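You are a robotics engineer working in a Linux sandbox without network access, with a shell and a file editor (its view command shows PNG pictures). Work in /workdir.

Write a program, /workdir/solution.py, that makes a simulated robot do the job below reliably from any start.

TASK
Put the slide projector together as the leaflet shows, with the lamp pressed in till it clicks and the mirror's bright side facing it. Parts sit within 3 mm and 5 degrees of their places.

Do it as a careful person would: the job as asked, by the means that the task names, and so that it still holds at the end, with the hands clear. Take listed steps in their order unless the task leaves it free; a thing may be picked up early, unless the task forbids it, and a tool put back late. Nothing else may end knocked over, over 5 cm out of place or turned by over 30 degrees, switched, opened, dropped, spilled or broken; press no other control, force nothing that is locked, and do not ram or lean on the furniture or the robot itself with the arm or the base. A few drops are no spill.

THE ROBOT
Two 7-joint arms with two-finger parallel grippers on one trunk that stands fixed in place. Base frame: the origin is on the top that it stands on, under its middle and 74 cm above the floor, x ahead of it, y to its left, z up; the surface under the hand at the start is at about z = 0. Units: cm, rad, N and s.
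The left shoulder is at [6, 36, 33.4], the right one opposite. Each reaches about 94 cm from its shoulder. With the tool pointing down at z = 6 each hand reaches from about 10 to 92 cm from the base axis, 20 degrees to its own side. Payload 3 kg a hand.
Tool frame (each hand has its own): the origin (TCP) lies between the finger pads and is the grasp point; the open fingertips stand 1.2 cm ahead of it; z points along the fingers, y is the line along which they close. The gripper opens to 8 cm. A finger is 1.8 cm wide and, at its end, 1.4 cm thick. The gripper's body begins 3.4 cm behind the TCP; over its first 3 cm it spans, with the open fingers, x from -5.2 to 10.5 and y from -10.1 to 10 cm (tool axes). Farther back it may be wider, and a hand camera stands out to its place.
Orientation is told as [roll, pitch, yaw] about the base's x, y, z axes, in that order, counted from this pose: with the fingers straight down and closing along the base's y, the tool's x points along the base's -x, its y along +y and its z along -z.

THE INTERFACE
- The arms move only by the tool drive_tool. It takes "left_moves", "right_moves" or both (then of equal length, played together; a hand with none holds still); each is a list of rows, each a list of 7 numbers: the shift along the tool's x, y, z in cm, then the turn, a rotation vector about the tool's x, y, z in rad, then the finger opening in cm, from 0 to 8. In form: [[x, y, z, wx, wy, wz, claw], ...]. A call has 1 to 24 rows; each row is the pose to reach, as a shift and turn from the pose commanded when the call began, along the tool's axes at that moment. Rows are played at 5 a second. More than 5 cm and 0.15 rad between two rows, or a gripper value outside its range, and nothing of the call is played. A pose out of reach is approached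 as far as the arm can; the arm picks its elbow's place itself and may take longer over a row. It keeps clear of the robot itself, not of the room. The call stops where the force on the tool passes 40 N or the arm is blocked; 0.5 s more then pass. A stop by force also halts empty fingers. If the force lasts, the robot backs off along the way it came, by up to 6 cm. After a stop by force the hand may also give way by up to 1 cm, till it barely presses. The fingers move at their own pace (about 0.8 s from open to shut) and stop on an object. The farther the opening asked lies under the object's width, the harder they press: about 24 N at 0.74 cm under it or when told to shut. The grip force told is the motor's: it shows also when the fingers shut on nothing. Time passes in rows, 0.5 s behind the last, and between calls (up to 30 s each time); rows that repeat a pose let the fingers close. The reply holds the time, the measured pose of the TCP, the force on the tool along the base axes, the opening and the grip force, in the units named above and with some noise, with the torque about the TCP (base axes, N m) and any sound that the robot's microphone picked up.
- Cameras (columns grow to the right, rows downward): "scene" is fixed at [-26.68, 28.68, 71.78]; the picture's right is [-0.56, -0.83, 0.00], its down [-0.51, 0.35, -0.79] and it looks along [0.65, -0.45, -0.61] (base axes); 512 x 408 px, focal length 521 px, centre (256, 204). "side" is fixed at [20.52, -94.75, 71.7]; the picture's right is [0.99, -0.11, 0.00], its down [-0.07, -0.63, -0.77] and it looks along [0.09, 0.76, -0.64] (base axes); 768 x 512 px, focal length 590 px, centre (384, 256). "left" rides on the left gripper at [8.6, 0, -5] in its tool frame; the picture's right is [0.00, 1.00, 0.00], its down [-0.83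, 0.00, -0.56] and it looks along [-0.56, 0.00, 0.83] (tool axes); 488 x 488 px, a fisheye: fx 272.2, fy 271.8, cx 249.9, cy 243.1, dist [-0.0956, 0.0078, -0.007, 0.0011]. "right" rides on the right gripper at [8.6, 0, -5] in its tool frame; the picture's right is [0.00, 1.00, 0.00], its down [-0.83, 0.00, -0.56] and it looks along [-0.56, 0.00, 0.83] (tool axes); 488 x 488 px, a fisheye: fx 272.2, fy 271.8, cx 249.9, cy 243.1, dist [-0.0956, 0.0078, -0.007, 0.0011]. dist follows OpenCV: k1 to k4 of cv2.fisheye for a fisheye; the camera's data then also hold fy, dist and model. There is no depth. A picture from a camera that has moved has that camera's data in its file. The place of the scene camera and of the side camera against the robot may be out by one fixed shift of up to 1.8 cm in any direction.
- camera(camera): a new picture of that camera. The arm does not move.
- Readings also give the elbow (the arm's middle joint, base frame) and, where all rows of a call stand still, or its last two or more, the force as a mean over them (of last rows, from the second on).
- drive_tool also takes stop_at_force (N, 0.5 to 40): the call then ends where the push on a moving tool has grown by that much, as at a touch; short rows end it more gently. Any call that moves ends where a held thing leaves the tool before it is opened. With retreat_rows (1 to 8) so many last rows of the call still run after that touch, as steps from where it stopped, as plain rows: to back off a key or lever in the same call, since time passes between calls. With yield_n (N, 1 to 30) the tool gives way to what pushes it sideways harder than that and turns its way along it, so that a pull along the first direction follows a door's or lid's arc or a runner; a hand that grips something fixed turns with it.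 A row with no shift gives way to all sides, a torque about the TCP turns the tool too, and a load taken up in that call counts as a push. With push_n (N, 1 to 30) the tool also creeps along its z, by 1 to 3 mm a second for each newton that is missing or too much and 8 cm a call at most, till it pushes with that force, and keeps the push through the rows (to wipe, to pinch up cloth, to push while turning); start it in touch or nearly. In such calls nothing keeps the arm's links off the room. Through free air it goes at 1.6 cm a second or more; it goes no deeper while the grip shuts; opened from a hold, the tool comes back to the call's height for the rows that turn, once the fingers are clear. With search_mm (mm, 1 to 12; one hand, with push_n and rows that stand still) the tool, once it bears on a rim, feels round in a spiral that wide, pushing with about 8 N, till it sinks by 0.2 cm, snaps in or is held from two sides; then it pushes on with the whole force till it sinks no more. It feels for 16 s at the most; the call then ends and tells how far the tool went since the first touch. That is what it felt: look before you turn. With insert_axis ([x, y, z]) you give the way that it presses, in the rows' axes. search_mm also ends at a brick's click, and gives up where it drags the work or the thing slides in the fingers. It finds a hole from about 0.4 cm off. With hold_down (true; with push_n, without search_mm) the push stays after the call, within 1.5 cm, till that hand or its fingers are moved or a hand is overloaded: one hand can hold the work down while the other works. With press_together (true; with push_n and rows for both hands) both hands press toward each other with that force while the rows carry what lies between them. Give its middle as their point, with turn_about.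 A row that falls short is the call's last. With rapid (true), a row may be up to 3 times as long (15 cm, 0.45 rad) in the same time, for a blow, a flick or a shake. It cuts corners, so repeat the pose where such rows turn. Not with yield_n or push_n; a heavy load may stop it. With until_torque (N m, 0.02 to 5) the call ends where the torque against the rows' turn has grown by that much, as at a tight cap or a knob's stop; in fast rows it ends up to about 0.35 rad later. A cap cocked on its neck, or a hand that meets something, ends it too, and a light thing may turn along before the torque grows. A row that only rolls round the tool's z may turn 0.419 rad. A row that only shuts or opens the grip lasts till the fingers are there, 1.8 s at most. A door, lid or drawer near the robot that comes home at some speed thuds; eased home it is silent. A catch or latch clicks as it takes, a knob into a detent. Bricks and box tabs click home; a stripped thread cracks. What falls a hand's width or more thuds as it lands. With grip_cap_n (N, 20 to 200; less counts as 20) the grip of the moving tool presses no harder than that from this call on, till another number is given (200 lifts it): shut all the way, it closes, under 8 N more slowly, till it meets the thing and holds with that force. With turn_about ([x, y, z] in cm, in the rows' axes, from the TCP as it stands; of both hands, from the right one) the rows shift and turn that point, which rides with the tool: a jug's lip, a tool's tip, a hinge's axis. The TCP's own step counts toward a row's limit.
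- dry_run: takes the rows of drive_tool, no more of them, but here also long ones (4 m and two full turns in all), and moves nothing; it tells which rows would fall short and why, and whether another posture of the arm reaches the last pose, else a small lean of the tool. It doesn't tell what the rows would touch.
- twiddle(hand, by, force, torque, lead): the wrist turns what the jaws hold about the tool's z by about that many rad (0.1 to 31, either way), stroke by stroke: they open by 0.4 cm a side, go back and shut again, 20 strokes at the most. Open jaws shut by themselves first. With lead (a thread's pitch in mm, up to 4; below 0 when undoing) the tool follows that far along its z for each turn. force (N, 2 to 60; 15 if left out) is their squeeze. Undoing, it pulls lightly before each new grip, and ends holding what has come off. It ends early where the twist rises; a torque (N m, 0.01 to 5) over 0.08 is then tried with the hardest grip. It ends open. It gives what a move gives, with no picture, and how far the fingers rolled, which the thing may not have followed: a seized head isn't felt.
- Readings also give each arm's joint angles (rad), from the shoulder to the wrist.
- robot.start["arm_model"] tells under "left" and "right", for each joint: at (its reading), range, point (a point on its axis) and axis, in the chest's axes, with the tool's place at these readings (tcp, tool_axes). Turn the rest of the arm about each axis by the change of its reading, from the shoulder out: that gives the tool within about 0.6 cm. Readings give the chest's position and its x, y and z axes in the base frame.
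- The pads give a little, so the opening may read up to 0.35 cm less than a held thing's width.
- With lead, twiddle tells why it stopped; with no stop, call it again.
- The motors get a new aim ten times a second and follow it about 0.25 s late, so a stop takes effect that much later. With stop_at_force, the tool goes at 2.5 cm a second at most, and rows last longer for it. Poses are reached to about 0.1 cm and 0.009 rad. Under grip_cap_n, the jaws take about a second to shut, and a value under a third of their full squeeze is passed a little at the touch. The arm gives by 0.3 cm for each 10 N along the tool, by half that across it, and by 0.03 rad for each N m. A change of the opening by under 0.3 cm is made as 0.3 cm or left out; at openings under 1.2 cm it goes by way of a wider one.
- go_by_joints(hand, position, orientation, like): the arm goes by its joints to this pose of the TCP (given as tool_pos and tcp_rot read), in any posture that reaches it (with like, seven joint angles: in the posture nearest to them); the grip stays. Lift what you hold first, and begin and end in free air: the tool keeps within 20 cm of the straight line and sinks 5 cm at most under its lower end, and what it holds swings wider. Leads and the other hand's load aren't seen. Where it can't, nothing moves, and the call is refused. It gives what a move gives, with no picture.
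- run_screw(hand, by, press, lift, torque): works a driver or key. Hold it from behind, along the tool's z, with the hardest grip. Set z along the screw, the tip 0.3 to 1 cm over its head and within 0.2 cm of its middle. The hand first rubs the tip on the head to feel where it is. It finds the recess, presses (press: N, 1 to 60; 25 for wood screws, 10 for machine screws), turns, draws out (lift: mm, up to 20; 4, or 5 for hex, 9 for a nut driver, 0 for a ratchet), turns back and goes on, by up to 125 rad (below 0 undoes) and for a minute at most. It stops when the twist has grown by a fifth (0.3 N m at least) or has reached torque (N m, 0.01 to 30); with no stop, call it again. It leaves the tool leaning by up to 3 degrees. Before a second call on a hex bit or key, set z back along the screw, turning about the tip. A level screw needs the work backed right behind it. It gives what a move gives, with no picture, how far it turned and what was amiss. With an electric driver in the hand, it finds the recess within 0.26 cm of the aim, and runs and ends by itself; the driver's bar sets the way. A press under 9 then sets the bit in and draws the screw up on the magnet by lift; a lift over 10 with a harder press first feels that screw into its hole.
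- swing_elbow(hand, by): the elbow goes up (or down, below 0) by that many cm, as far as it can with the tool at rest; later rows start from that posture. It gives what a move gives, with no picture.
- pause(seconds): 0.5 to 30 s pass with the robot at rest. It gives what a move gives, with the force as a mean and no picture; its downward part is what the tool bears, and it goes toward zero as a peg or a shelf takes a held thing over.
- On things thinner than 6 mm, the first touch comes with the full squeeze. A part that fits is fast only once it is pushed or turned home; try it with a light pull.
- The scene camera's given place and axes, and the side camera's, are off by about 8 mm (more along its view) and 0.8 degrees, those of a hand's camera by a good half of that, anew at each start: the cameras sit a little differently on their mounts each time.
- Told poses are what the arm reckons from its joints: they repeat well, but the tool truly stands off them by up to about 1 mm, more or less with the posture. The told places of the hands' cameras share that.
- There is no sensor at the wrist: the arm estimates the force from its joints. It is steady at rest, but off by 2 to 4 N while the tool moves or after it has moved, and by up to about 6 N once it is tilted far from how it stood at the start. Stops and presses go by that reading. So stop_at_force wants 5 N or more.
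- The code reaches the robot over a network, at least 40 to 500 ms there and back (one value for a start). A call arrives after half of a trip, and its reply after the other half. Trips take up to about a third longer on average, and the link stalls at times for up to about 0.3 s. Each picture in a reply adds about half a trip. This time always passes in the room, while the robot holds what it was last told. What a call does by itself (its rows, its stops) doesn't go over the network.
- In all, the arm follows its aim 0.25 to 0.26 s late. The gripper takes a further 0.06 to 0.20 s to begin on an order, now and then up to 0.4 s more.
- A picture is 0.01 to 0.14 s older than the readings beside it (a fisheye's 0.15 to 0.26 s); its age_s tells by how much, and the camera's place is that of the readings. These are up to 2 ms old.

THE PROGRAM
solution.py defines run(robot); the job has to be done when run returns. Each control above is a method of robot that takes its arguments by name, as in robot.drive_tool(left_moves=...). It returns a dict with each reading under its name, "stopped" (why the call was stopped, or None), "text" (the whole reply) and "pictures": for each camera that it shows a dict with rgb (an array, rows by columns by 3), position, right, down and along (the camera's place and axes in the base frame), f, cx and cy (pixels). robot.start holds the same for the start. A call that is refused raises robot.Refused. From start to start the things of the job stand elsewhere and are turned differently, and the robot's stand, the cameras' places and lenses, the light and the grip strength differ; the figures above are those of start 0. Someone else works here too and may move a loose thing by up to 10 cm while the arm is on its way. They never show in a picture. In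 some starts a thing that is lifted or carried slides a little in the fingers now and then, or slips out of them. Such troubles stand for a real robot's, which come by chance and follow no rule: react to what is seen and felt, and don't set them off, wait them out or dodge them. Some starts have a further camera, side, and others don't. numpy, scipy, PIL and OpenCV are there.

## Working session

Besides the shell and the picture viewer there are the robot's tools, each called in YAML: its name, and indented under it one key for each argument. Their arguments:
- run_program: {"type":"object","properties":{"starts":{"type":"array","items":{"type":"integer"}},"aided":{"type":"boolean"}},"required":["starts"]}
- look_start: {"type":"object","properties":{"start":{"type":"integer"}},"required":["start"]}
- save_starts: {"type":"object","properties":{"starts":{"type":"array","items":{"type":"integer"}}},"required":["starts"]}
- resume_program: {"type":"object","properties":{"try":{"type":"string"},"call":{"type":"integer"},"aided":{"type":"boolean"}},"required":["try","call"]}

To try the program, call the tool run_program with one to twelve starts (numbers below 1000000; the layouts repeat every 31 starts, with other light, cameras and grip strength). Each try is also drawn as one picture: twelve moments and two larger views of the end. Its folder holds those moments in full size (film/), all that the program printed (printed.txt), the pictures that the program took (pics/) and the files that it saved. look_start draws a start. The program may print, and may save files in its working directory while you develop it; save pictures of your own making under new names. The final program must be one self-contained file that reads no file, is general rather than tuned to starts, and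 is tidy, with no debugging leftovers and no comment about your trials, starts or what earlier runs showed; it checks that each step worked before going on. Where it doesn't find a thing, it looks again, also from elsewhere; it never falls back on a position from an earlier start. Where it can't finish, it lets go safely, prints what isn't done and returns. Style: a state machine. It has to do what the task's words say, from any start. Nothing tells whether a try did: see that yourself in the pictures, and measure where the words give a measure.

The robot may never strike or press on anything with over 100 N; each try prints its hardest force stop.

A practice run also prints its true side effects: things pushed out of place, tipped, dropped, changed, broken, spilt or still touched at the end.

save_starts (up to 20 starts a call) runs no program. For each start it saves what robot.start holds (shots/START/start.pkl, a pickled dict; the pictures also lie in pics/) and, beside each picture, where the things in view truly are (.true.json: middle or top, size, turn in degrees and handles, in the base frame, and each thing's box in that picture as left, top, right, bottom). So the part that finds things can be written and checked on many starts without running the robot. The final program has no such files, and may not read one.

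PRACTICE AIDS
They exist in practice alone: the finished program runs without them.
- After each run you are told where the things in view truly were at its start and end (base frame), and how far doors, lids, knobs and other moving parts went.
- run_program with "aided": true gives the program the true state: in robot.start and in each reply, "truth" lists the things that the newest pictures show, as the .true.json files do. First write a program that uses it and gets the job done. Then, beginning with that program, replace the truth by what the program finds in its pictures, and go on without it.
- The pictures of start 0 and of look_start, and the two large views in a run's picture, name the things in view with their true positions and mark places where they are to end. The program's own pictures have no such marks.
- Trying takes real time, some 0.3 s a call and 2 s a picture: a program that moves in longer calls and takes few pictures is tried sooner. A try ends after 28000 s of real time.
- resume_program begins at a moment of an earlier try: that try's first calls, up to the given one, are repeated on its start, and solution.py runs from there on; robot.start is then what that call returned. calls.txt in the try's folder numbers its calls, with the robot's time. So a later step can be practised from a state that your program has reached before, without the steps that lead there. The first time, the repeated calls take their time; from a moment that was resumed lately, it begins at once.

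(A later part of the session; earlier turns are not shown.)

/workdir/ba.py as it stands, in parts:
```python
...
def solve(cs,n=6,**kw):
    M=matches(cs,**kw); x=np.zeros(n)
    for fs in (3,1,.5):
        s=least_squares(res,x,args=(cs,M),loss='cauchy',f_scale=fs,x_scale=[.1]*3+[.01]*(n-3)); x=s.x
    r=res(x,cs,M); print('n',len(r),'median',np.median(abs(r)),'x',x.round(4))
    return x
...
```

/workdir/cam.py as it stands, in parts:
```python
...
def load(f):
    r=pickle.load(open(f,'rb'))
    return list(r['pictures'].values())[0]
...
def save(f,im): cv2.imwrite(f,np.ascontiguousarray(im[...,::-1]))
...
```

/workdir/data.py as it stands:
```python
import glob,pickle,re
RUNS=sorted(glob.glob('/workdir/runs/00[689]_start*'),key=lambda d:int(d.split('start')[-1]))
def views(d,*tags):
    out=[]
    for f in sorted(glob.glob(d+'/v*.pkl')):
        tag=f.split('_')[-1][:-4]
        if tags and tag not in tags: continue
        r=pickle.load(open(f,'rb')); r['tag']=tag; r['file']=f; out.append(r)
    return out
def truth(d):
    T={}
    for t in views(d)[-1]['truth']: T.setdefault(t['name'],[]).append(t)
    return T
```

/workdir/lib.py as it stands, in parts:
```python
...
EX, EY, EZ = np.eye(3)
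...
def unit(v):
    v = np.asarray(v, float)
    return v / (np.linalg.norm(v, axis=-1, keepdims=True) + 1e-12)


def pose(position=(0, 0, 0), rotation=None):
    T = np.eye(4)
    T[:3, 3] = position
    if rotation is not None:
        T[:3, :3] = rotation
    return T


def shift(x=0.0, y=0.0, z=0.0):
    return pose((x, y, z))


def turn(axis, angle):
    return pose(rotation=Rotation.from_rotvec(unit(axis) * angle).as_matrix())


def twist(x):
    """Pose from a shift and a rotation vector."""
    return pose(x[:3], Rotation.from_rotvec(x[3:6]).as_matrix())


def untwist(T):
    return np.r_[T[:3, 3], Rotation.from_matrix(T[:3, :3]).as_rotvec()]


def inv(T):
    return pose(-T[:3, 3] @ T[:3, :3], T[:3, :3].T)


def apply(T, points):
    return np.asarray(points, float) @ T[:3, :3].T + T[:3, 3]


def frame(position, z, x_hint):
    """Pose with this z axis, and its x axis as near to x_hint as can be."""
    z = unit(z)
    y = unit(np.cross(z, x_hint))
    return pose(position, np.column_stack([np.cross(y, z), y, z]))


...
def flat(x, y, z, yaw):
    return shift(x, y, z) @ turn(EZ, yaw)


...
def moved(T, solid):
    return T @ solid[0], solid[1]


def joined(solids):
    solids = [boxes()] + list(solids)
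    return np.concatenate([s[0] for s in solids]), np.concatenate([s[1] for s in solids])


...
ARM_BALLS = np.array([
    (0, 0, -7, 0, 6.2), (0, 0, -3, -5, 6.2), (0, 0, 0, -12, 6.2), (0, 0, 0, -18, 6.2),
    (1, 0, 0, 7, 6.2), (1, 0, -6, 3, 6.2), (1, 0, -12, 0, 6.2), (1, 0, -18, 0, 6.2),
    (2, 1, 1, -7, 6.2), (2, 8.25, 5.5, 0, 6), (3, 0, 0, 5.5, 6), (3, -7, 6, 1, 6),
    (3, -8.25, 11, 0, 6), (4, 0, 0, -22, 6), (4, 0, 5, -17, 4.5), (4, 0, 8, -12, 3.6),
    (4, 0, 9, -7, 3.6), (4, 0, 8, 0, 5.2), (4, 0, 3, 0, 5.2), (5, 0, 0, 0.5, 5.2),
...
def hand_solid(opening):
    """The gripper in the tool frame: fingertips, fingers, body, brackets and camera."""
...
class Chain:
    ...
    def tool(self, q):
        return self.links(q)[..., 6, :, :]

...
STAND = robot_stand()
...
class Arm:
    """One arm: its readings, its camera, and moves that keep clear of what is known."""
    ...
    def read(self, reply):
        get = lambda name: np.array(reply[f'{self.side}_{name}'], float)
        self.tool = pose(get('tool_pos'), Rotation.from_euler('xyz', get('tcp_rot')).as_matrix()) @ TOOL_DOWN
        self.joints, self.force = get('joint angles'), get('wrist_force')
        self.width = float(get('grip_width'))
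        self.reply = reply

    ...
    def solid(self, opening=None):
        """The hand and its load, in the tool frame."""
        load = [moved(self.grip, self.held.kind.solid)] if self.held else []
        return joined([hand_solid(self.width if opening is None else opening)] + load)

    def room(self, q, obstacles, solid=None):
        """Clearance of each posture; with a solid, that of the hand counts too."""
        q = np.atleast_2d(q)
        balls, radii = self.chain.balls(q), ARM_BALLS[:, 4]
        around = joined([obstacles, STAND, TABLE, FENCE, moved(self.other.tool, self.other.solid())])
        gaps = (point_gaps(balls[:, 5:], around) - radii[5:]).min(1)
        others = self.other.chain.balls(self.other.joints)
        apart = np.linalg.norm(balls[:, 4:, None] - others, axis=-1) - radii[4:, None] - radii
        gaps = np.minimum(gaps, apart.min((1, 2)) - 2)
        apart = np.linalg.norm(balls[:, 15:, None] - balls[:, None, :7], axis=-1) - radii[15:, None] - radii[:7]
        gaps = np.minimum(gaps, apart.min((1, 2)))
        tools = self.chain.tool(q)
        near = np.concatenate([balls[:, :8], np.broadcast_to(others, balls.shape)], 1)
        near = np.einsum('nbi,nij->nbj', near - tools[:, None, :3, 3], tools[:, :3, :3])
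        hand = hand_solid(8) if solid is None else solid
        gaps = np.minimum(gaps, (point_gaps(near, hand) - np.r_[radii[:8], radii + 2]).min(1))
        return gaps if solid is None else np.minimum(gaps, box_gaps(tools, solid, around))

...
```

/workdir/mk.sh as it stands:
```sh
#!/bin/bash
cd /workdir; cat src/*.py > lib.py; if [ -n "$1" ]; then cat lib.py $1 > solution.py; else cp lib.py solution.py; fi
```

```bash
cd /workdir && cat > src/20_vision.py <<'E'
# --------------------------------------------------------------------------
# Seeing: coloured shapes are matched to the pictures of the hand cameras
# --------------------------------------------------------------------------

# Mean and spread of log(red / green), log(green / blue) and log brightness, against the table's wood.
COLOURS = {
    'table': ((0.01, 0.01, -0.1), (0.04, 0.05, 0.45)),
    'board': ((-0.09, -0.02, 0.1), (0.04, 0.05, 0.45)),
    'cream': ((-0.17, -0.14, 0.3), (0.04, 0.06, 0.35)),
    'brass': ((0.0, 0.6, -0.1), (0.08, 0.3, 0.45)),
    'grey': ((-0.24, -0.36, 0.0), (0.07, 0.09, 0.45)),
    'black': ((-0.22, -0.36, -1.1), (0.1, 0.12, 0.4)),
    'red': ((0.8, -0.35, -0.3), (0.3, 0.15, 0.45)),
    'green': ((-0.7, 0.0, -0.3), (0.2, 0.15, 0.45)),
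    'blue': ((-0.45, -0.8, -0.4), (0.12, 0.18, 0.45)),
}
ANY = len(COLOURS)


def block(colour, x0, x1, y0, y1, z0, z1, bevel=0.0):
    corners = lambda b, z: [(x0 + b, y0 + b, z), (x1 - b, y0 + b, z), (x1 - b, y1 - b, z), (x0 + b, y1 - b, z)]
    return colour, np.array([corners(0, z0), corners(bevel, z1)], float)


def drum(colour, z0, z1, r0, r1=None, at=np.eye(4)):
    angles = np.arange(20) * math.tau / 20
    ring = lambda r, z: np.column_stack([r * np.cos(angles), r * np.sin(angles), np.full(20, z)])
    return colour, apply(at, [ring(r0 * 1.006, z0), ring((r1 or r0) * 1.006, z1)])


class Hull:
    """Convex pieces, each bounded by planes, for casting rays at."""

    def __init__(self, normals, offsets, firsts):
        self.normals, self.offsets, self.firsts = normals, offsets, firsts

    @classmethod
    def around(cls, solid):
        frames, half = solid
        axes = frames[:, :3, :3].transpose(0, 2, 1)
        normals = np.concatenate([axes, -axes], 1)
        offsets = np.einsum('bij,bj->bi', normals, frames[:, :3, 3]) + np.tile(half, 2)
        return cls(normals.reshape(-1, 3), offsets.ravel(), np.arange(len(half)) * 6)

    def cast(self, eye, rays):
        """The distance to the first hit of each ray (inf for none) and the plane that is hit."""
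        slope = rays @ self.normals.T
        reach = (self.offsets - self.normals @ eye) / np.where(np.abs(slope) < 1e-9, 1e-9, slope)
        entering = np.where(slope < -1e-9, reach, -np.inf)
        enter = np.maximum.reduceat(entering, self.firsts, axis=1)
        leave = np.minimum.reduceat(np.where(slope < -1e-9, np.inf, reach), self.firsts, axis=1)
        depth = np.where((enter < leave) & (enter > 0), enter, np.inf).min(1)
        return depth, (entering == depth[:, None]).argmax(1)


class Shape(Hull):
    """What a thing looks like: coloured pieces, with sample points on their faces and edges."""

    def __init__(self, *pieces, step=0.35):
        normals, offsets, firsts, colours, triangles, edges = [], [], [], [], [], []
        for colour, (lower, upper) in pieces:
            first, n = len(normals), len(lower)
            firsts.append(first)
            faces = [np.array([lower[k], lower[(k + 1) % n], upper[(k + 1) % n], upper[k]]) for k in range(n)]
            for face in faces + [lower[::-1], upper]:
                triangles += [(len(normals), face[0], face[k], face[k + 1]) for k in range(1, len(face) - 1)]
                normals.append(unit(np.cross(face[1] - face[0], face[2] - face[1])))
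                offsets.append(normals[-1] @ face[0])
                colours.append(list(COLOURS).index(colour) if colour else ANY)
            for k, (a, b, c, d) in enumerate(faces if colour else []):
                for p, q, other in ((a, b, n), (d, c, n + 1), (b, c, (k + 1) % n)):
                    count = max(1, round(np.linalg.norm(q - p) / step))
                    edges += [(p + (q - p) * (i + 0.5) / count, unit(q - p), normals[first + k],
                               normals[first + other]) for i in range(count)]
        super().__init__(np.array(normals), np.array(offsets), np.array(firsts))
        self.colours = np.array(colours)
        self.edges = np.array(edges).transpose(1, 0, 2)
        self.corners = np.concatenate([piece[1].reshape(-1, 3) for piece in pieces])
        self.spots = self.sprinkle(triangles)

    def sprinkle(self, triangles, count=4000):
        """Points, normals and colours on the outer faces; small patches get more than their share."""
        random = np.random.default_rng(0)
        plane, a, b, c = (np.array(column) for column in zip(*triangles))
        area = np.linalg.norm(np.cross(b - a, c - a), axis=1)
        weight = area / np.sqrt(np.bincount(self.colours[plane], area))[self.colours[plane]]
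        pick = random.choice(len(area), count, p=weight / weight.sum())
        points = np.einsum('ni,inj->nj', random.dirichlet([1.6] * 3, count), np.array([a, b, c])[:, pick])
        plane = plane[pick]
        outside = (points + 0.02 * self.normals[plane]) @ self.normals.T - self.offsets
        keep = (np.maximum.reduceat(outside, self.firsts, axis=1).min(1) > 0) & (self.colours[plane] != ANY)
        return points[keep], self.normals[plane[keep]], self.colours[plane[keep]]


class View:
    """A fisheye picture from a hand's camera, with the colour of each pixel judged."""

    def __init__(self, arm, picture):
        self.arm, self.tool = arm, arm.tool
        left, _, right = np.linalg.svd(np.column_stack([picture[k] for k in ('right', 'down', 'along')]))
        self.told = pose(picture['position'], left @ right)
        self.focal = np.array([picture['f'], picture['fy']])
        self.centre = np.array([picture['cx'], picture['cy']])
        self.angles = np.linspace(0, 1.2, 300)
        self.radii = self.angles * np.polyval([*picture['dist'][::-1], 1], self.angles ** 2)
        self.rgb = picture['rgb'].astype(np.float32)
        self.size = np.array(self.rgb.shape[1::-1])
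        self.robot = Hull.around(arm.in_sight())
        self.judge_colours()

    def judge_colours(self):
        light = np.log(cv2.GaussianBlur(self.rgb, (0, 0), 0.7) + 3)
        tint = np.dstack([light[..., 0] - light[..., 1], light[..., 1] - light[..., 2], light.mean(2)])
        wood = tint[(np.abs(tint[..., :2] - (0.37, 0.48)) < (0.13, 0.17)).all(2) & (tint[..., 2] > 3.3)]
        self.tint = tint - (np.median(wood, axis=0) if len(wood) > 2000 else (0.33, 0.44, 4.5))
        odds = [(1 + (((self.tint - mean) / spread) ** 2).sum(2) / 6) ** -4.5 / np.prod(spread)
                for mean, spread in COLOURS.values()]
        odds = np.dstack(odds + [np.full(tint.shape[:2], 0.05)])
        self.chance = (odds / odds.sum(2, keepdims=True)).astype(np.float32)

    @property
    def pose(self):
        return self.told @ self.arm.mount

    def pixels(self, points):
        """Pixel places of points given in the camera's frame."""
        across = np.hypot(points[..., 0], points[..., 1]) + 1e-9
        radius = np.interp(np.arctan2(across, points[..., 2]), self.angles, self.radii)
        return points[..., :2] * (radius / across)[..., None] * self.focal + self.centre

    def rays(self, pixels):
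        """Directions of pixels in the camera's frame."""
        xy = (pixels - self.centre) / self.focal
        angle = np.interp(np.linalg.norm(xy, axis=-1), self.radii, self.angles)[..., None]
        return np.concatenate([unit(xy) * np.sin(angle), np.cos(angle)], -1)

    def shows(self, pixels):
        return (np.linalg.norm(pixels - self.centre, axis=-1) < 0.475 * self.size.min())

    def open_depth(self, pixels, others):
        """How far the pixels can see before the robot or another thing is in the way."""
        C = self.pose
        rays = self.rays(pixels) @ C[:3, :3].T
        depth = self.robot.cast(C[:3, 3], rays)[0]
        for thing in others:
            into = inv(thing.pose)
            depth = np.minimum(depth, thing.kind.shape.cast(apply(into, C[:3, 3]), rays @ into[:3, :3].T)[0])
        return np.where(self.shows(pixels), depth, 0)

    def depth_map(self, others, cell=6):
        grid = np.stack(np.meshgrid(*(np.arange(cell / 2, size + cell, cell) for size in self.size)), -1)
        depth = self.open_depth(grid.reshape(-1, 2), others).reshape(grid.shape[:2])
        return np.repeat(np.repeat(depth, cell, 0), cell, 1)

    def likeness(self, shape, poses, count, depth):
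        """For each pose: how much of the shape is in sight with the right colour, is in sight, faces us."""
        points, normals, colours = (part[:count] for part in shape.spots)
        into = inv(self.pose) @ poses
        turned = into[:, :3, :3].transpose(0, 2, 1)
        points = points @ turned + into[:, None, :3, 3]
        distance = np.linalg.norm(points, axis=-1)
        facing = np.maximum(-np.einsum('nki,nki->nk', normals @ turned, points) / distance, 0)
        x, y = np.moveaxis(np.clip(self.pixels(points) + 0.5, 0, self.size - 1).astype(int), -1, 0)
        seen = facing * (distance < depth[y, x] + 0.7)
        return np.array([(seen * self.chance[y, x, colours]).sum(1), seen.sum(1), facing.sum(1)])

    def outline(self, shape, T, others):
        """The shape's edges in sight: points, their pixels, directions across, colours on both sides."""
        into = inv(self.pose) @ T
        eye = inv(into)[:3, 3]
        points, along, first, second = shape.edges
        front = [((eye - points) * normal).sum(1) > 0 for normal in (first, second)]
        keep = (front[0] != front[1]) | front[0] & ((first * second).sum(1) < 0.9)
        points, along = points[keep], along[keep]
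        distance = np.linalg.norm(points - eye, axis=1)
        pixels = self.pixels(apply(into, points))
        along = self.pixels(apply(into, points + 0.01 * along)) - pixels
        across = unit(along)[:, ::-1] * (1, -1)
        keep = shape.cast(eye, unit(points - eye))[0] > distance - 0.12
        keep &= np.linalg.norm(along, axis=1) * distance > 0.004 * self.focal[0]
        points, pixels, across, distance = points[keep], pixels[keep], across[keep], distance[keep]
        sides, keep = [], True
        for side in (-1, 1):
            depth, plane = shape.cast(eye, self.rays(pixels + 1.2 * side * across) @ into[:3, :3])
            sides.append((np.minimum(depth, 1e3), np.where(depth < 1e3, shape.colours[plane], -1), plane))
            keep &= self.open_depth(pixels + 2 * side * across, others) > distance - 0.5
        (depth_a, colour_a, plane_a), (depth_b, colour_b, plane_b) = sides
        crease = (shape.normals[plane_a] * shape.normals[plane_b]).sum(1) < 0.3
        keep &= (colour_a != colour_b) | (np.abs(depth_a - depth_b) > 1) | crease & (depth_a < 1e3)
        keep &= (colour_a != ANY) & (colour_b != ANY)
        return points[keep], pixels[keep], across[keep], np.column_stack([colour_a, colour_b])[keep]

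    def find_edges(self, pixels, across, colours, reach):
        """How far from each expected edge the likeliest real one lies, and how clear it is (0 to 1)."""
        steps = np.arange(-math.ceil(reach) - 3, math.ceil(reach) + 3.1, 0.5)
        line = pixels[:, None] + steps[:, None] * across[:, None]
        beside = across[:, None, ::-1] * (1, -1)
        profile = sum(cv2.remap(self.rgb, (line + k * beside).astype(np.float32), None, cv2.INTER_LINEAR)
                      for k in (-1.5, 0, 1.5)) / 3
        profile = profile @ np.array([[0.5, 2, 0], [0.5, -2, 2], [0.5, 0, -2]]) / (profile.mean((1, 2)) + 25)[:, None, None]
        change = np.linalg.norm(profile[:, 7:-3] - profile[:, 3:-7], axis=2)
        x, y = np.moveaxis(np.clip(line + 0.5, 0, self.size - 1).astype(int), -1, 0)
        fits = np.zeros_like(change)
        for side, colour in zip((1, -1), colours.T):
            chance = ndimage.uniform_filter1d(self.chance[y, x, colour[:, None]], 3)
            fits = np.maximum(fits, side * (chance[:, :-10] - chance[:, 10:]) * (colour >= 0)[:, None])
        fits = np.where((colours[:, 0] == colours[:, 1])[:, None], 0.5, 0.25 + 0.75 * fits)
        clear = (fits * change / (change + 0.12))[:, 1:-1]
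        before, peak, after, steps = change[:, :-2], change[:, 1:-1], change[:, 2:], steps[6:-6]
        clear *= (peak >= before) & (peak > after)
        best = np.arange(len(clear)), np.argmax(clear * np.exp(-0.7 * (steps / reach) ** 2), axis=1)
        lean = (after - before)[best] / ((2 * peak - before - after)[best] + 1e-9)
        return steps[best[1]] + 0.25 * np.clip(lean, -1, 1), clear[best]


def refine(shape, T, views, others, spread, about=None, reaches=(6, 4, 2.5, 1.5), calibrate=False):
    """Fit a pose to the edges in the views; return it and how well it fits (0 to 1).

    spread is how far it may be off in the frame `about`; with calibrate the camera's mount is fitted too.
    """
    about = pose(T[:3, 3]) if about is None else about
    arm, mount = views[0].arm, views[0].arm.mount
    spread = np.r_[spread, [0.6] * 3 + [0.015] * 3 if calibrate else []]
    x, quality = np.zeros(len(spread)), 0.0
    place = lambda x: about @ twist(x) @ inv(about) @ T
    for reach in reaches:
        marks = []
        for view in views:
            points, pixels, across, colours = view.outline(shape, place(x), others)
            if len(points) > 5:
                offset, clear = view.find_edges(pixels, across, colours, reach)
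                marks.append((view, points, pixels + offset[:, None] * across, across, clear))
        if not marks:
            return T, 0.0

        def misses(x):
            result = []
            for view, points, found, across, _ in marks:
                camera = view.told @ mount @ twist(x[6:]) if calibrate else view.pose
                result.append(((view.pixels(apply(inv(camera) @ place(x), points)) - found) * across).sum(1))
            return np.concatenate(result)

        clear = np.concatenate([mark[4] for mark in marks])
        miss = misses(x)
        J = np.column_stack([misses(x + step) - miss for step in 1e-4 * np.eye(len(x))]) / 1e-4
        step = np.zeros(len(x))
        for tolerance in np.linspace(reach, 0.35 * reach, 6):
            weight = clear * min(1, 100 / len(clear)) / (1 + ((miss + J @ step) / tolerance) ** 2)
            step = np.linalg.solve((J.T * weight) @ J + np.diag(spread ** -2.0),
                                   -(J.T * weight) @ miss - x / spread ** 2)
        x = x + step
        quality = np.mean(clear / (1 + (miss + J @ step) ** 4))
        if calibrate:
            arm.mount = mount @ twist(x[6:])
    return place(x), quality
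E
cat > src/25_things.py <<'E'
# --------------------------------------------------------------------------
# The kit
# --------------------------------------------------------------------------

ALONG_X = turn(EY, math.pi / 2)


def plate_shape(colour, t):
    return Shape(block(colour, -t, t, -2.8, 2.8, -3, 2.8), block(colour, -t, t, -1.2, 1.2, 2.7, 4),
                 drum(None, -t - 0.01, t + 0.01, 2.25, at=ALONG_X))


def bed_shape():
    pieces = [block('grey', -15.5, 15.5, -5.5, 5.5, 0, 2.1), block('grey', -15.5, 15.5, -5.5, 5.5, 2.1, 2.4, 0.3),
              drum('grey', 2.3, 3.3, 1.6, at=shift(-8.6))]
    pieces += [block('grey', -13.04, 3.24, y - 0.15, y + 0.15, 2.3, 4.7) for y in (-3.02, 3.02)]
    return Shape(*pieces, step=0.5)


SHAPES = dict(
    bed=bed_shape(), mirror=plate_shape('blue', 0.4), condenser=plate_shape('black', 0.6),
    filter=plate_shape('green', 0.3), carrier=plate_shape('red', 0.45),
    lamp=Shape(drum('brass', -3.35, -1.6, 0.93), drum('grey', -1.6, -1.1, 0.85, 1.15), drum('grey', -1.1, 2.35, 1.15),
               drum('black', 2.35, 2.8, 1.25, 1.15), drum('black', 2.8, 3.35, 1.15, 0.6), step=0.25),
    barrel=Shape(drum('black', -3.4, 1.9, 1.75), drum('grey', -1.45, -0.75, 2.1), drum('grey', 1.9, 3.4, 2.15),
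                 drum(None, 3.4, 3.41, 1.8), step=0.25),
    hood=Shape(block('cream', -8.55, 8.55, -3.5, 3.5, -3.9, 3.9), drum('black', 3.9, 6.2, 1.65, at=shift(-3.7))),
    glass_board=Shape(block('board', -8, 8, -15, 15, 0, 0.8), step=0.7),
    hood_board=Shape(block('board', -10, 10, -15, 15, 0, 0.8), step=0.7),
    leaflet=Shape((lambda c, p: (c, apply(turn(EY, 0.47), p)))(*block('grey', 0, 0.1, -21, 21, 0, 29.7)), step=1.0),
)
E
python3 - <<'E'
s=open('/workdir/src/30_arm.py').read()
s=s.replace('''    def room(self, q''','''    def in_sight(self):
        """The parts of the robot that may stand in the way of this hand's camera."""
        hand = joined([moved(self.tool, hand_solid(self.width)), moved(self.other.tool, self.other.solid()), STAND])
        balls = np.concatenate([self.chain.balls(self.joints)[:4], self.other.chain.balls(self.other.joints)])
        radii = np.r_[ARM_BALLS[:4, 4], ARM_BALLS[:, 4]]
        return joined([hand, (np.array([pose(ball) for ball in balls]), 0.9 * np.outer(radii, [1, 1, 1]))])

    def room(self, q''')
open('/workdir/src/30_arm.py','w').write(s)
E
./mk.sh exp4.py; cat > dev.py <<'E'
import lib as S, pickle, numpy as np, cv2, math, time
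from lib import *
from data import *
from cam import save, grid
np.set_printoptions(precision=3,suppress=True,linewidth=200)
class FR:
    def __init__(s,n): s.start=pickle.load(open(f'/workdir/shots/{n%31}/start.pkl','rb'))
class K:
    def __init__(s,shape): s.shape=shape
class Th:
    def __init__(s,name,T): s.kind=K(SHAPES[name]); s.pose=T; s.name=name
def num(d): return int(d.split('start')[-1])
def session(d,cal=True):
    fr=FR(num(d)); A={k:Arm(fr,k) for k in('left','right')}; A['left'].other,A['right'].other=A['right'],A['left']
    V=[]
    for r in views(d):
        a=A[r['side']]; a.tool,a.joints,a.width=r['tool'],r['q'],r['width']; a.other.joints=r['oq']; a.other.tool=a.other.chain.tool(r['oq'])
        v=View(a,r['pic']); v.tag=r['tag']; v.side=r['side']; V.append(v)
    if cal:
        M=pickle.load(open('/workdir/mounts.pkl','rb'))[num(d)]
        for k in A: A[k].mount=M[k]
    return A,V
NAMES={'lamp mirror':'mirror','condenser lens':'condenser','heat filter':'filter','slide carrier':'carrier','lens barrel':'barrel','lamp hood':'hood','projector lamp':'lamp','projector leaflet':'leaflet','projector hood board':'hood_board','projector glass board':'glass_board','projector bed':'bed'}
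def true_things(d):
    out=[]
    for n,ts in truth(d).items():
        if n not in NAMES: continue
        for t in ts:
            k=NAMES[n]; c=t['centre']; y=math.radians(t['yaw'])
            if k in('bed','hood_board','glass_board'): T=flat(c[0],c[1],0,y)
            elif k=='leaflet': T=flat(c[0],c[1],0,y+math.pi/2)@shift(-9.65)
            elif k=='hood': T=flat(c[0],c[1],c[2]-1.15,y)
            elif k in('barrel','lamp'): T=flat(*c,y)@turn(EY,math.pi/2)
            else: T=flat(c[0],c[1],c[2]-.5,y)
            th=Th(k,T); th.t=t; out.append(th)
    return out
def overlay(v,items,scale=2,crop=None,reach=0):
    im=cv2.resize(v.rgb.clip(0,255).astype(np.uint8),None,fx=scale,fy=scale,interpolation=cv2.INTER_CUBIC)
    for th in items:
        P,px,ac,col=v.outline(th.kind.shape,th.pose,[o for o in items if o is not th])
        for p in px: cv2.circle(im,tuple((((p+.5)*scale-.5)*16).astype(int)),12,(0,255,255),-1,cv2.LINE_AA,4)
        if reach and len(px):
            off,cl=v.find_edges(px,ac,col,reach)
            for p,c in zip(px+off[:,None]*ac,cl):
                if c>.1: cv2.circle(im,tuple((((p+.5)*scale-.5)*16).astype(int)),12,(255,0,int(255*c)),-1,cv2.LINE_AA,4)
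    if crop is not None:
        u=(v.pixels(apply(inv(v.pose),crop[0]))*scale).astype(int); r=crop[1]*scale
        im=cv2.copyMakeBorder(im,r,r,r,r,0); u=u.clip(0,488*scale); im=im[u[1]:u[1]+2*r,u[0]:u[0]+2*r]
    return np.ascontiguousarray(im)
E
cat > c1.py <<'E'
from dev import *
M={}
for d in RUNS:
    A,V=session(d,False); TT=true_things(d); bed=[t for t in TT if t.name=='bed'][0]; M[num(d)]={}
    for k in A:
        vs=[v for v in V if v.side==k and v.tag=='bed']; t0=time.time()
        T,q=refine(SHAPES['bed'],bed.pose,vs,[],[1,1,.01,.001,.001,.1],reaches=(14,10,6,4,2.5,1.5,1.5),calibrate=True)
        M[num(d)][k]=A[k].mount
        print(num(d),k[0],len(vs),'q %.2f'%q,untwist(inv(bed.pose)@T)[[0,1,5]],untwist(A[k].mount),'%.1fs'%(time.time()-t0))
pickle.dump(M,open('mounts.pkl','wb'))
E
python3 c1.py
```

```text
0 l 3 q 0.52 [-0.095 -0.062 -0.008] [-0.356  0.023  0.12  -0.004 -0.003 -0.001] 0.4s
0 r 3 q 0.47 [0.033 0.035 0.001] [ 0.694 -0.073  0.013 -0.001  0.004  0.001] 0.4s
1 l 3 q 0.50 [-0.041 -0.108 -0.006] [ 0.412 -0.36  -0.056 -0.003  0.004  0.001] 0.3s
1 r 3 q 0.49 [-0.141  0.006  0.009] [0.322 0.19  0.911 0.002 0.004 0.001] 0.3s
2 l 2 q 0.52 [ 0.056 -0.048 -0.008] [-0.364  0.235  1.26   0.005  0.001  0.001] 0.2s
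2 r 3 q 0.49 [-0.033 -0.125 -0.01 ] [-0.404 -0.266 -0.271  0.005 -0.007 -0.   ] 0.3s
3 l 3 q 0.53 [ 0.027 -0.012 -0.001] [ 0.301 -0.26  -0.389  0.005  0.006  0.002] 0.4s
3 r 3 q 0.52 [0.134 0.023 0.008] [-0.048  0.064  2.096  0.    -0.001  0.002] 0.3s
4 l 3 q 0.52 [ 0.03  -0.031  0.006] [ 0.035 -0.248  0.651  0.007 -0.003 -0.001] 0.3s
4 r 3 q 0.51 [ 0.12  -0.148 -0.002] [ 0.012 -0.015 -0.3    0.    -0.002 -0.   ] 0.3s
5 l 3 q 0.56 [ 0.112 -0.019  0.003] [-0.01   0.32   0.445  0.004 -0.001  0.001] 0.3s
5 r 3 q 0.53 [ 0.045 -0.217  0.005] [ 0.28  -0.284  0.414  0.002  0.003 -0.002] 0.3s
6 l 3 q 0.51 [ 0.01  -0.021 -0.003] [ 0.429 -0.074  0.706 -0.002  0.001 -0.002] 0.3s
6 r 3 q 0.51 [0.159 0.028 0.001] [-0.316  0.147  0.244  0.002 -0.008 -0.001] 0.4s
7 l 3 q 0.54 [ 0.04  -0.056 -0.   ] [-0.084  0.135 -0.706  0.002  0.002  0.   ] 0.3s
7 r 3 q 0.53 [ 0.067  0.068 -0.003] [ 0.146  0.088 -0.558  0.007 -0.001 -0.   ] 0.3s
8 l 3 q 0.52 [ 0.06  -0.072 -0.007] [0.061 0.241 0.144 0.005 0.002 0.   ] 0.3s
8 r 3 q 0.54 [-0.102 -0.007 -0.002] [ 0.071 -0.109 -0.668 -0.003  0.005  0.001] 0.3s
9 l 3 q 0.53 [ 0.033 -0.058 -0.002] [ 0.514 -0.214 -0.197 -0.004 -0.     0.003] 0.3s
9 r 3 q 0.50 [-0.107 -0.103  0.001] [ 0.009 -0.148 -0.521 -0.001  0.007  0.   ] 0.3s
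10 l 3 q 0.54 [-0.029 -0.057  0.005] [-0.054  0.241  0.564 -0.003 -0.     0.001] 0.3s
10 r 3 q 0.52 [-0.05   0.119  0.002] [ 0.102  0.051 -0.619  0.002 -0.001  0.   ] 0.3s
12 l 3 q 0.52 [-0.018  0.079 -0.006] [-0.36  -0.04   0.406  0.     0.001  0.   ] 0.3s
12 r 3 q 0.53 [ 0.119  0.029 -0.007] [ 0.024  0.047 -0.594  0.003  0.004  0.   ] 0.3s
14 l 3 q 0.52 [ 0.002 -0.068  0.005] [ 0.756  0.196 -0.125  0.002  0.006  0.003] 0.4s
14 r 3 q 0.51 [0.006 0.092 0.   ] [0.324 0.335 0.303 0.004 0.004 0.001] 0.3s
15 l 3 q 0.52 [-0.057 -0.097 -0.002] [-0.144  0.102  0.638 -0.001  0.006  0.003] 0.3s
15 r 3 q 0.49 [-0.022  0.145  0.003] [-0.543 -0.333  0.022 -0.006 -0.001 -0.001] 0.3s
17 l 3 q 0.53 [-0.022 -0.012 -0.003] [ 0.374 -0.388 -0.17   0.001 -0.008 -0.004] 0.3s
17 r 3 q 0.52 [0.058 0.116 0.003] [ 0.224  0.213  0.25  -0.005  0.003  0.001] 0.3s
18 l 3 q 0.52 [ 0.086 -0.017  0.001] [ 0.029 -0.048  1.193  0.005 -0.003 -0.001] 0.3s
18 r 3 q 0.52 [ 0.071 -0.194 -0.001] [ 0.025  0.091 -1.48   0.006  0.009  0.001] 0.3s
20 l 3 q 0.53 [-0.021 -0.04   0.004] [-0.126  0.052  0.084  0.002 -0.001  0.001] 0.3s
20 r 3 q 0.52 [-0.084  0.074  0.01 ] [ 0.111 -0.604 -0.12   0.01  -0.004 -0.002] 0.3s
```

```bash
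cd /workdir && sed -i 's/\[0.6\] \* 3 + \[0.015\] \* 3 if calibrate/[0.4, 0.4, 1.0, 0.008, 0.008, 0.008] if calibrate/' src/20_vision.py && ./mk.sh exp4.py && cat > c1.py <<'E'
from dev import *
M={};E=[]
for d in RUNS:
    A,V=session(d,False); TT=true_things(d); bed=[t for t in TT if t.name=='bed'][0]; M[num(d)]={}; o=''
    oth=[t for t in TT if t.name in('hood','leaflet')]
    for k in A:
        vs=[v for v in V if v.side==k and v.tag=='bed']; t0=time.time()
        T,q=refine(SHAPES['bed'],bed.pose,vs,oth,[1,1,.01,.001,.001,.1],reaches=(14,10,6,4),calibrate=True)
        vs=[v for v in V if v.side==k and v.tag in('bed','survey')]
        A[k].mount=A[k].mount
        T,q=refine(SHAPES['bed'],T,vs,oth,[1,1,.01,.001,.001,.1],reaches=(4,2.5,1.5,1.5),calibrate=True)
        M[num(d)][k]=A[k].mount; E.append(untwist(inv(bed.pose)@T)[[0,1,5]])
        o+=' %s q %.2f %s %s'%(k[0],q,E[-1],untwist(A[k].mount)[[2,5]])
    print(num(d),o)
print(np.mean(E,0),np.std(E,0))
pickle.dump(M,open('mounts.pkl','wb'))
d=RUNS[3];A,V=session(d);TT=[t for t in true_things(d) if t.name not in('lamp',)]
save('view/sheet.png',grid([overlay(v,TT,2,reach=2.5) for v in V if v.tag=='bed'][2:4]+[overlay(v,TT,2,reach=2.5) for v in V if v.tag in('plates','hood')][1:3],2))
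E
python3 c1.py
```

```text
0  l q 0.52 [-0.084 -0.073  0.   ] [ 0.113 -0.008] r q 0.46 [ 0.023  0.03  -0.002] [0.009 0.003]
1  l q 0.50 [-0.025 -0.116  0.002] [-0.075 -0.007] r q 0.47 [-0.144  0.004  0.002] [0.914 0.008]
2  l q 0.47 [ 0.056 -0.051 -0.002] [ 1.271 -0.005] r q 0.46 [-0.042 -0.121 -0.005] [-0.279 -0.006]
3  l q 0.53 [ 0.04  -0.015  0.002] [-0.402 -0.   ] r q 0.51 [ 0.143  0.024 -0.001] [2.103 0.01 ]
4  l q 0.52 [ 0.043 -0.03   0.001] [0.646 0.004] r q 0.49 [ 0.114 -0.15  -0.001] [-0.311 -0.001]
5  l q 0.55 [ 0.118 -0.015  0.001] [0.443 0.003] r q 0.53 [ 0.048 -0.22   0.002] [0.4   0.001]
6  l q 0.50 [ 0.028 -0.024 -0.001] [ 0.699 -0.003] r q 0.49 [ 0.148  0.028 -0.002] [0.233 0.002]
7  l q 0.53 [ 0.057 -0.061  0.   ] [-0.723  0.   ] r q 0.50 [ 0.064  0.066 -0.001] [-0.57  -0.003]
8  l q 0.51 [ 0.075 -0.078 -0.001] [ 0.135 -0.004] r q 0.52 [-0.111 -0.011 -0.004] [-0.692  0.003]
9  l q 0.53 [ 0.028 -0.061  0.   ] [-0.207  0.001] r q 0.51 [-0.111 -0.109  0.   ] [-0.54  0.  ]
10  l q 0.53 [-0.021 -0.055  0.002] [0.562 0.004] r q 0.52 [-0.059  0.114 -0.001] [-0.648  0.003]
12  l q 0.51 [-0.01   0.073  0.   ] [ 0.408 -0.005] r q 0.52 [ 0.114  0.029 -0.004] [-0.608 -0.002]
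14  l q 0.51 [ 0.008 -0.07   0.002] [-0.141  0.006] r q 0.48 [ 0.002  0.091 -0.001] [0.295 0.002]
15  l q 0.52 [-0.064 -0.097 -0.001] [0.647 0.003] r q 0.49 [-0.02   0.15   0.001] [0.01  0.001]
17  l q 0.53 [-0.01  -0.015  0.   ] [-0.192 -0.007] r q 0.50 [ 0.054  0.115 -0.001] [0.24  0.005]
18  l q 0.52 [ 0.1   -0.018  0.001] [1.196 0.   ] r q 0.51 [ 0.063 -0.197 -0.001] [-1.508  0.001]
20  l q 0.52 [-0.014 -0.042  0.002] [0.077 0.003] r q 0.50 [-0.08   0.066  0.001] [-0.148  0.007]
[ 0.016 -0.025 -0.   ] [0.074 0.085 0.002]
```

View /workdir/view/sheet.png

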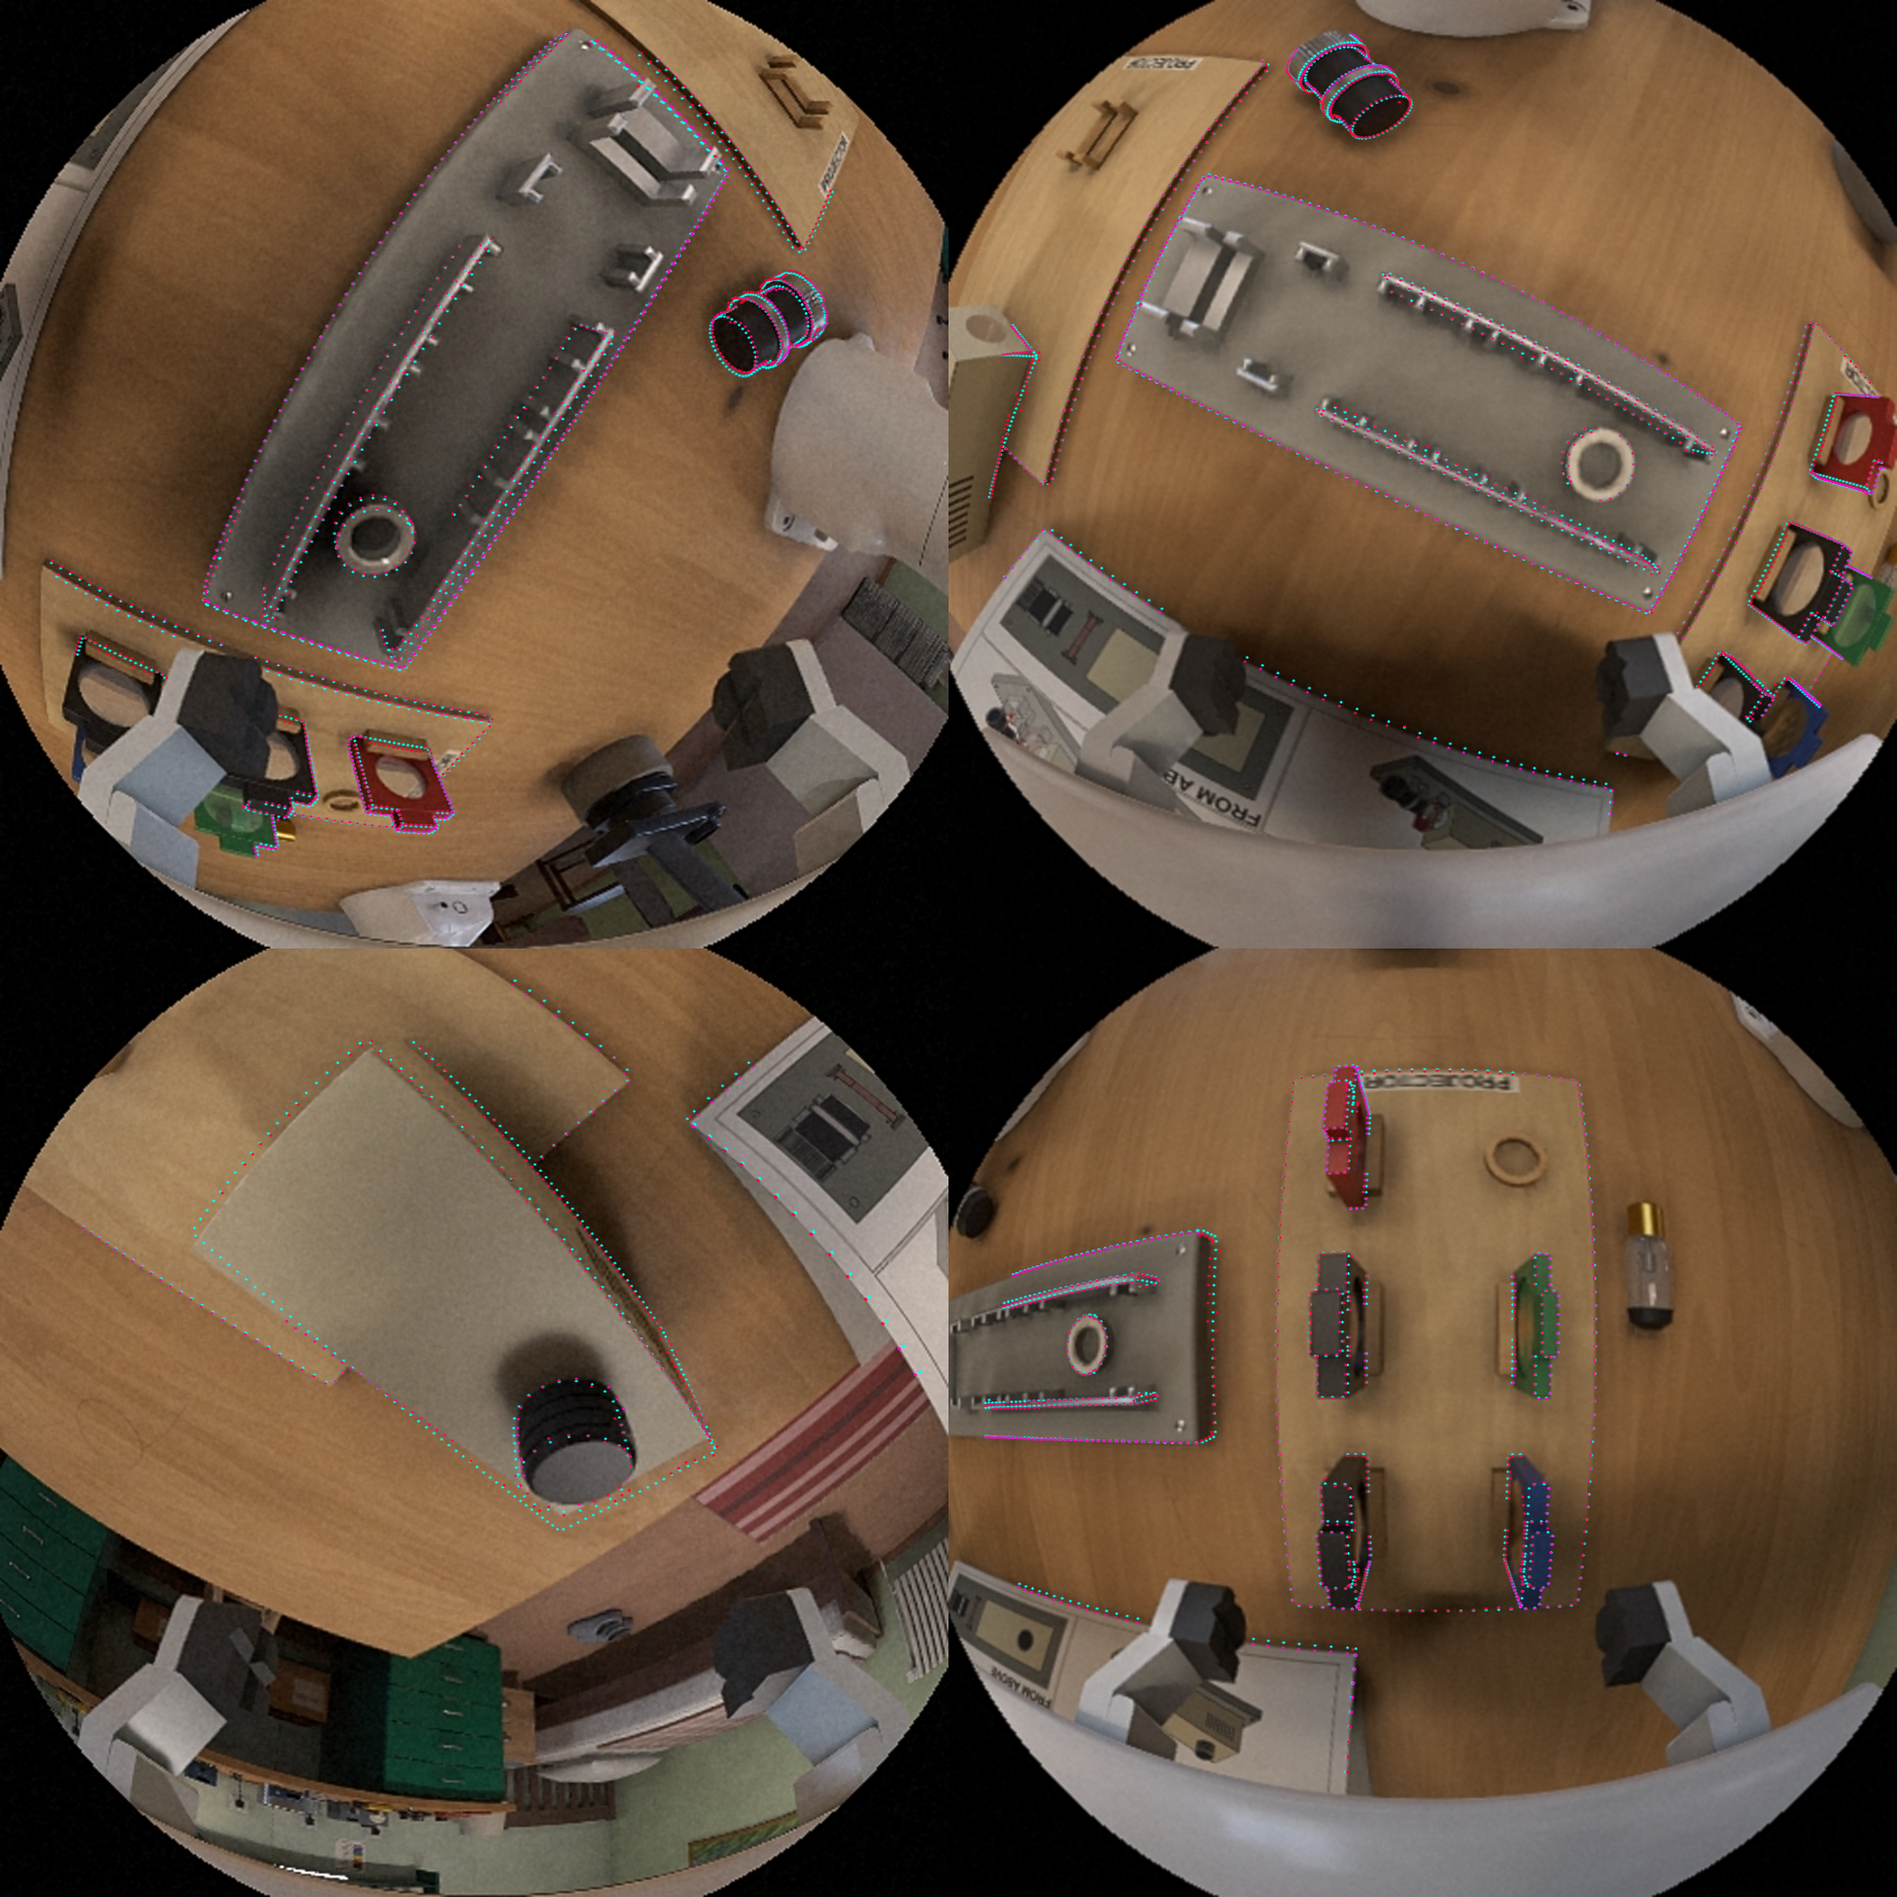

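```bash
cd /workdir && cat > c2.py <<'E'
from dev import *
from collections import defaultdict
D=defaultdict(list); FIT={}
for d in RUNS:
    A,V=session(d); TT=true_things(d)
    lamp=[t for t in TT if t.name=='lamp'][0]; vs=[v for v in V if v.tag=='lamp']
    c=lamp.pose[:3,3]; H=np.array([flat(*c,y)@turn(EY,math.radians(lamp.t['tilt'])) for y in np.arange(0,6.28,.05)])
    s=sum(v.likeness(lamp.kind.shape,H,300,np.full((500,500),1e3)) for v in vs); lamp.pose=H[np.argmax(s[0]/s[1])]
    for th in TT:
        tag={'lamp':'lamp','barrel':'barrel','hood':'hood'}.get(th.name)
        if tag:
            vs=[v for v in V if v.tag==tag]; oth=[o for o in TT if o is not th]
            th.pose,q=refine(th.kind.shape,th.pose,vs,oth,[.1,.1,.1,.2,.2,.2],reaches=(10,6,4,2.5,1.5))
    FIT[num(d)]=[(t.name,t.pose) for t in TT]
    for v in V:
        if v.tag=='survey' and False: continue
        for th in TT:
            P,N,C=(p[:500] for p in th.kind.shape.spots); into=inv(v.pose)@th.pose; Q=apply(into,P); dist=np.linalg.norm(Q,axis=1)
            f=-((N@into[:3,:3].T)*Q).sum(1)/dist; px=v.pixels(Q); ok=(f>.25)&(np.random.rand(len(f))<f)&v.shows(px)&(dist<50)
            if ok.sum()<3: continue
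            px,dist,C=px[ok],dist[ok],C[ok]; ok=v.open_depth(px,TT)>dist-.3
            x,y=(px[ok]+.5).astype(int).T
            for c in set(C[ok]): D[th.name,list(COLOURS)[c]].append(v.tint[y,x][C[ok]==c])
        P=np.random.rand(200,3)*[45,100,0]+[8,-65,0]; Q=apply(inv(v.pose),P); px=v.pixels(Q); ok=v.open_depth(px,TT)>np.linalg.norm(Q,axis=1)
        x,y=(px[ok]+.5).astype(int).T; D['table','table'].append(v.tint[y,x])
pickle.dump(FIT,open('fit.pkl','wb'))
D={k:np.concatenate(v) for k,v in D.items()}; pickle.dump(D,open('tints.pkl','wb'))
for k in sorted(D,key=lambda k:k[1]):
    p=np.percentile(D[k],[5,25,50,75,95],axis=0).T
    print('%-22s'%' '.join(k),len(D[k]),*[np.array2string(r,precision=2,floatmode='fixed') for r in p])
im=np.zeros((900,1500,3),np.uint8); cols={'table':(255,128,0),'board':(255,255,0),'cream':(255,255,255),'brass':(255,0,255),'grey':(120,120,120),'black':(0,255,255),'red':(255,0,0),'green':(0,255,0),'blue':(0,0,255)}
for k,t in D.items():
    t=t[np.random.permutation(len(t))[:2500]]
    for (a,b,l) in t:
        for x,y in ((400+a*500,450-b*500),(1150+l*160,450-b*500)):
            if 0<=x<1500 and 0<=y<900: im[int(y),int(x)]=cols[k[1]]
save('view/sheet.png',im)
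E
python3 c2.py
```

```text
condenser black        27386 [-0.23 -0.17 -0.12 -0.06  0.01] [-0.38 -0.31 -0.22 -0.12  0.03] [-1.42 -1.02 -0.51 -0.11  0.27]
lamp black             3642 [-0.24 -0.18 -0.11 -0.03  0.07] [-0.44 -0.34 -0.26 -0.10  0.08] [-1.73 -1.32 -1.04 -0.75 -0.31]
barrel black           9604 [-0.27 -0.21 -0.18 -0.10  0.03] [-0.46 -0.36 -0.32 -0.24 -0.03] [-1.59 -1.22 -1.00 -0.72 -0.23]
hood black             2809 [-0.27 -0.21 -0.19 -0.17 -0.12] [-0.44 -0.36 -0.33 -0.27 -0.14] [-1.50 -1.17 -0.92 -0.67 -0.30]
mirror blue            7699 [-0.61 -0.42 -0.15 -0.03  0.05] [-0.94 -0.79 -0.43 -0.01  0.12] [-1.00 -0.74 -0.49 -0.22  0.17]
glass_board board      21560 [-0.10 -0.09 -0.07 -0.05  0.01] [-0.11 -0.08 -0.06 -0.04  0.04] [-0.69 -0.18  0.13  0.29  0.41]
hood_board board       20221 [-0.12 -0.10 -0.09 -0.07 -0.01] [-0.10 -0.08 -0.07 -0.05  0.01] [-0.29  0.07  0.20  0.30  0.44]
lamp brass             4753 [-0.13 -0.00  0.05  0.12  0.21] [0.08 0.36 0.57 0.79 1.09] [-1.11 -0.75 -0.51 -0.21  0.35]
hood cream             7843 [-0.22 -0.20 -0.18 -0.14 -0.08] [-0.26 -0.22 -0.20 -0.14 -0.04] [-0.37 -0.03  0.25  0.41  0.58]
filter green           7551 [-0.93 -0.65 -0.48 -0.29 -0.04] [-0.09 -0.03  0.01  0.08  0.19] [-0.90 -0.58 -0.31 -0.10  0.06]
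lamp grey              7348 [-0.24 -0.20 -0.17 -0.13 -0.07] [-0.39 -0.34 -0.31 -0.27 -0.18] [-0.25 -0.03  0.08  0.17  0.32]
leaflet grey           12647 [-0.29 -0.25 -0.23 -0.20 -0.16] [-0.42 -0.37 -0.34 -0.31 -0.20] [-0.62 -0.07  0.23  0.44  0.68]
bed grey               29848 [-0.26 -0.24 -0.23 -0.22 -0.18] [-0.37 -0.33 -0.31 -0.30 -0.26] [-0.71 -0.25 -0.01  0.14  0.31]
barrel grey            7400 [-0.29 -0.23 -0.19 -0.06  0.08] [-0.44 -0.35 -0.30 -0.20  0.03] [-1.38 -0.55 -0.11  0.16  0.61]
carrier red            11578 [-0.11  0.05  0.43  0.72  0.90] [-0.31 -0.22 -0.13 -0.04  0.07] [-1.07 -0.75 -0.34 -0.03  0.27]
table table            17919 [-0.04 -0.01  0.01  0.02  0.05] [-0.07 -0.02  0.01  0.04  0.08] [-0.49 -0.13  0.02  0.13  0.28]
```

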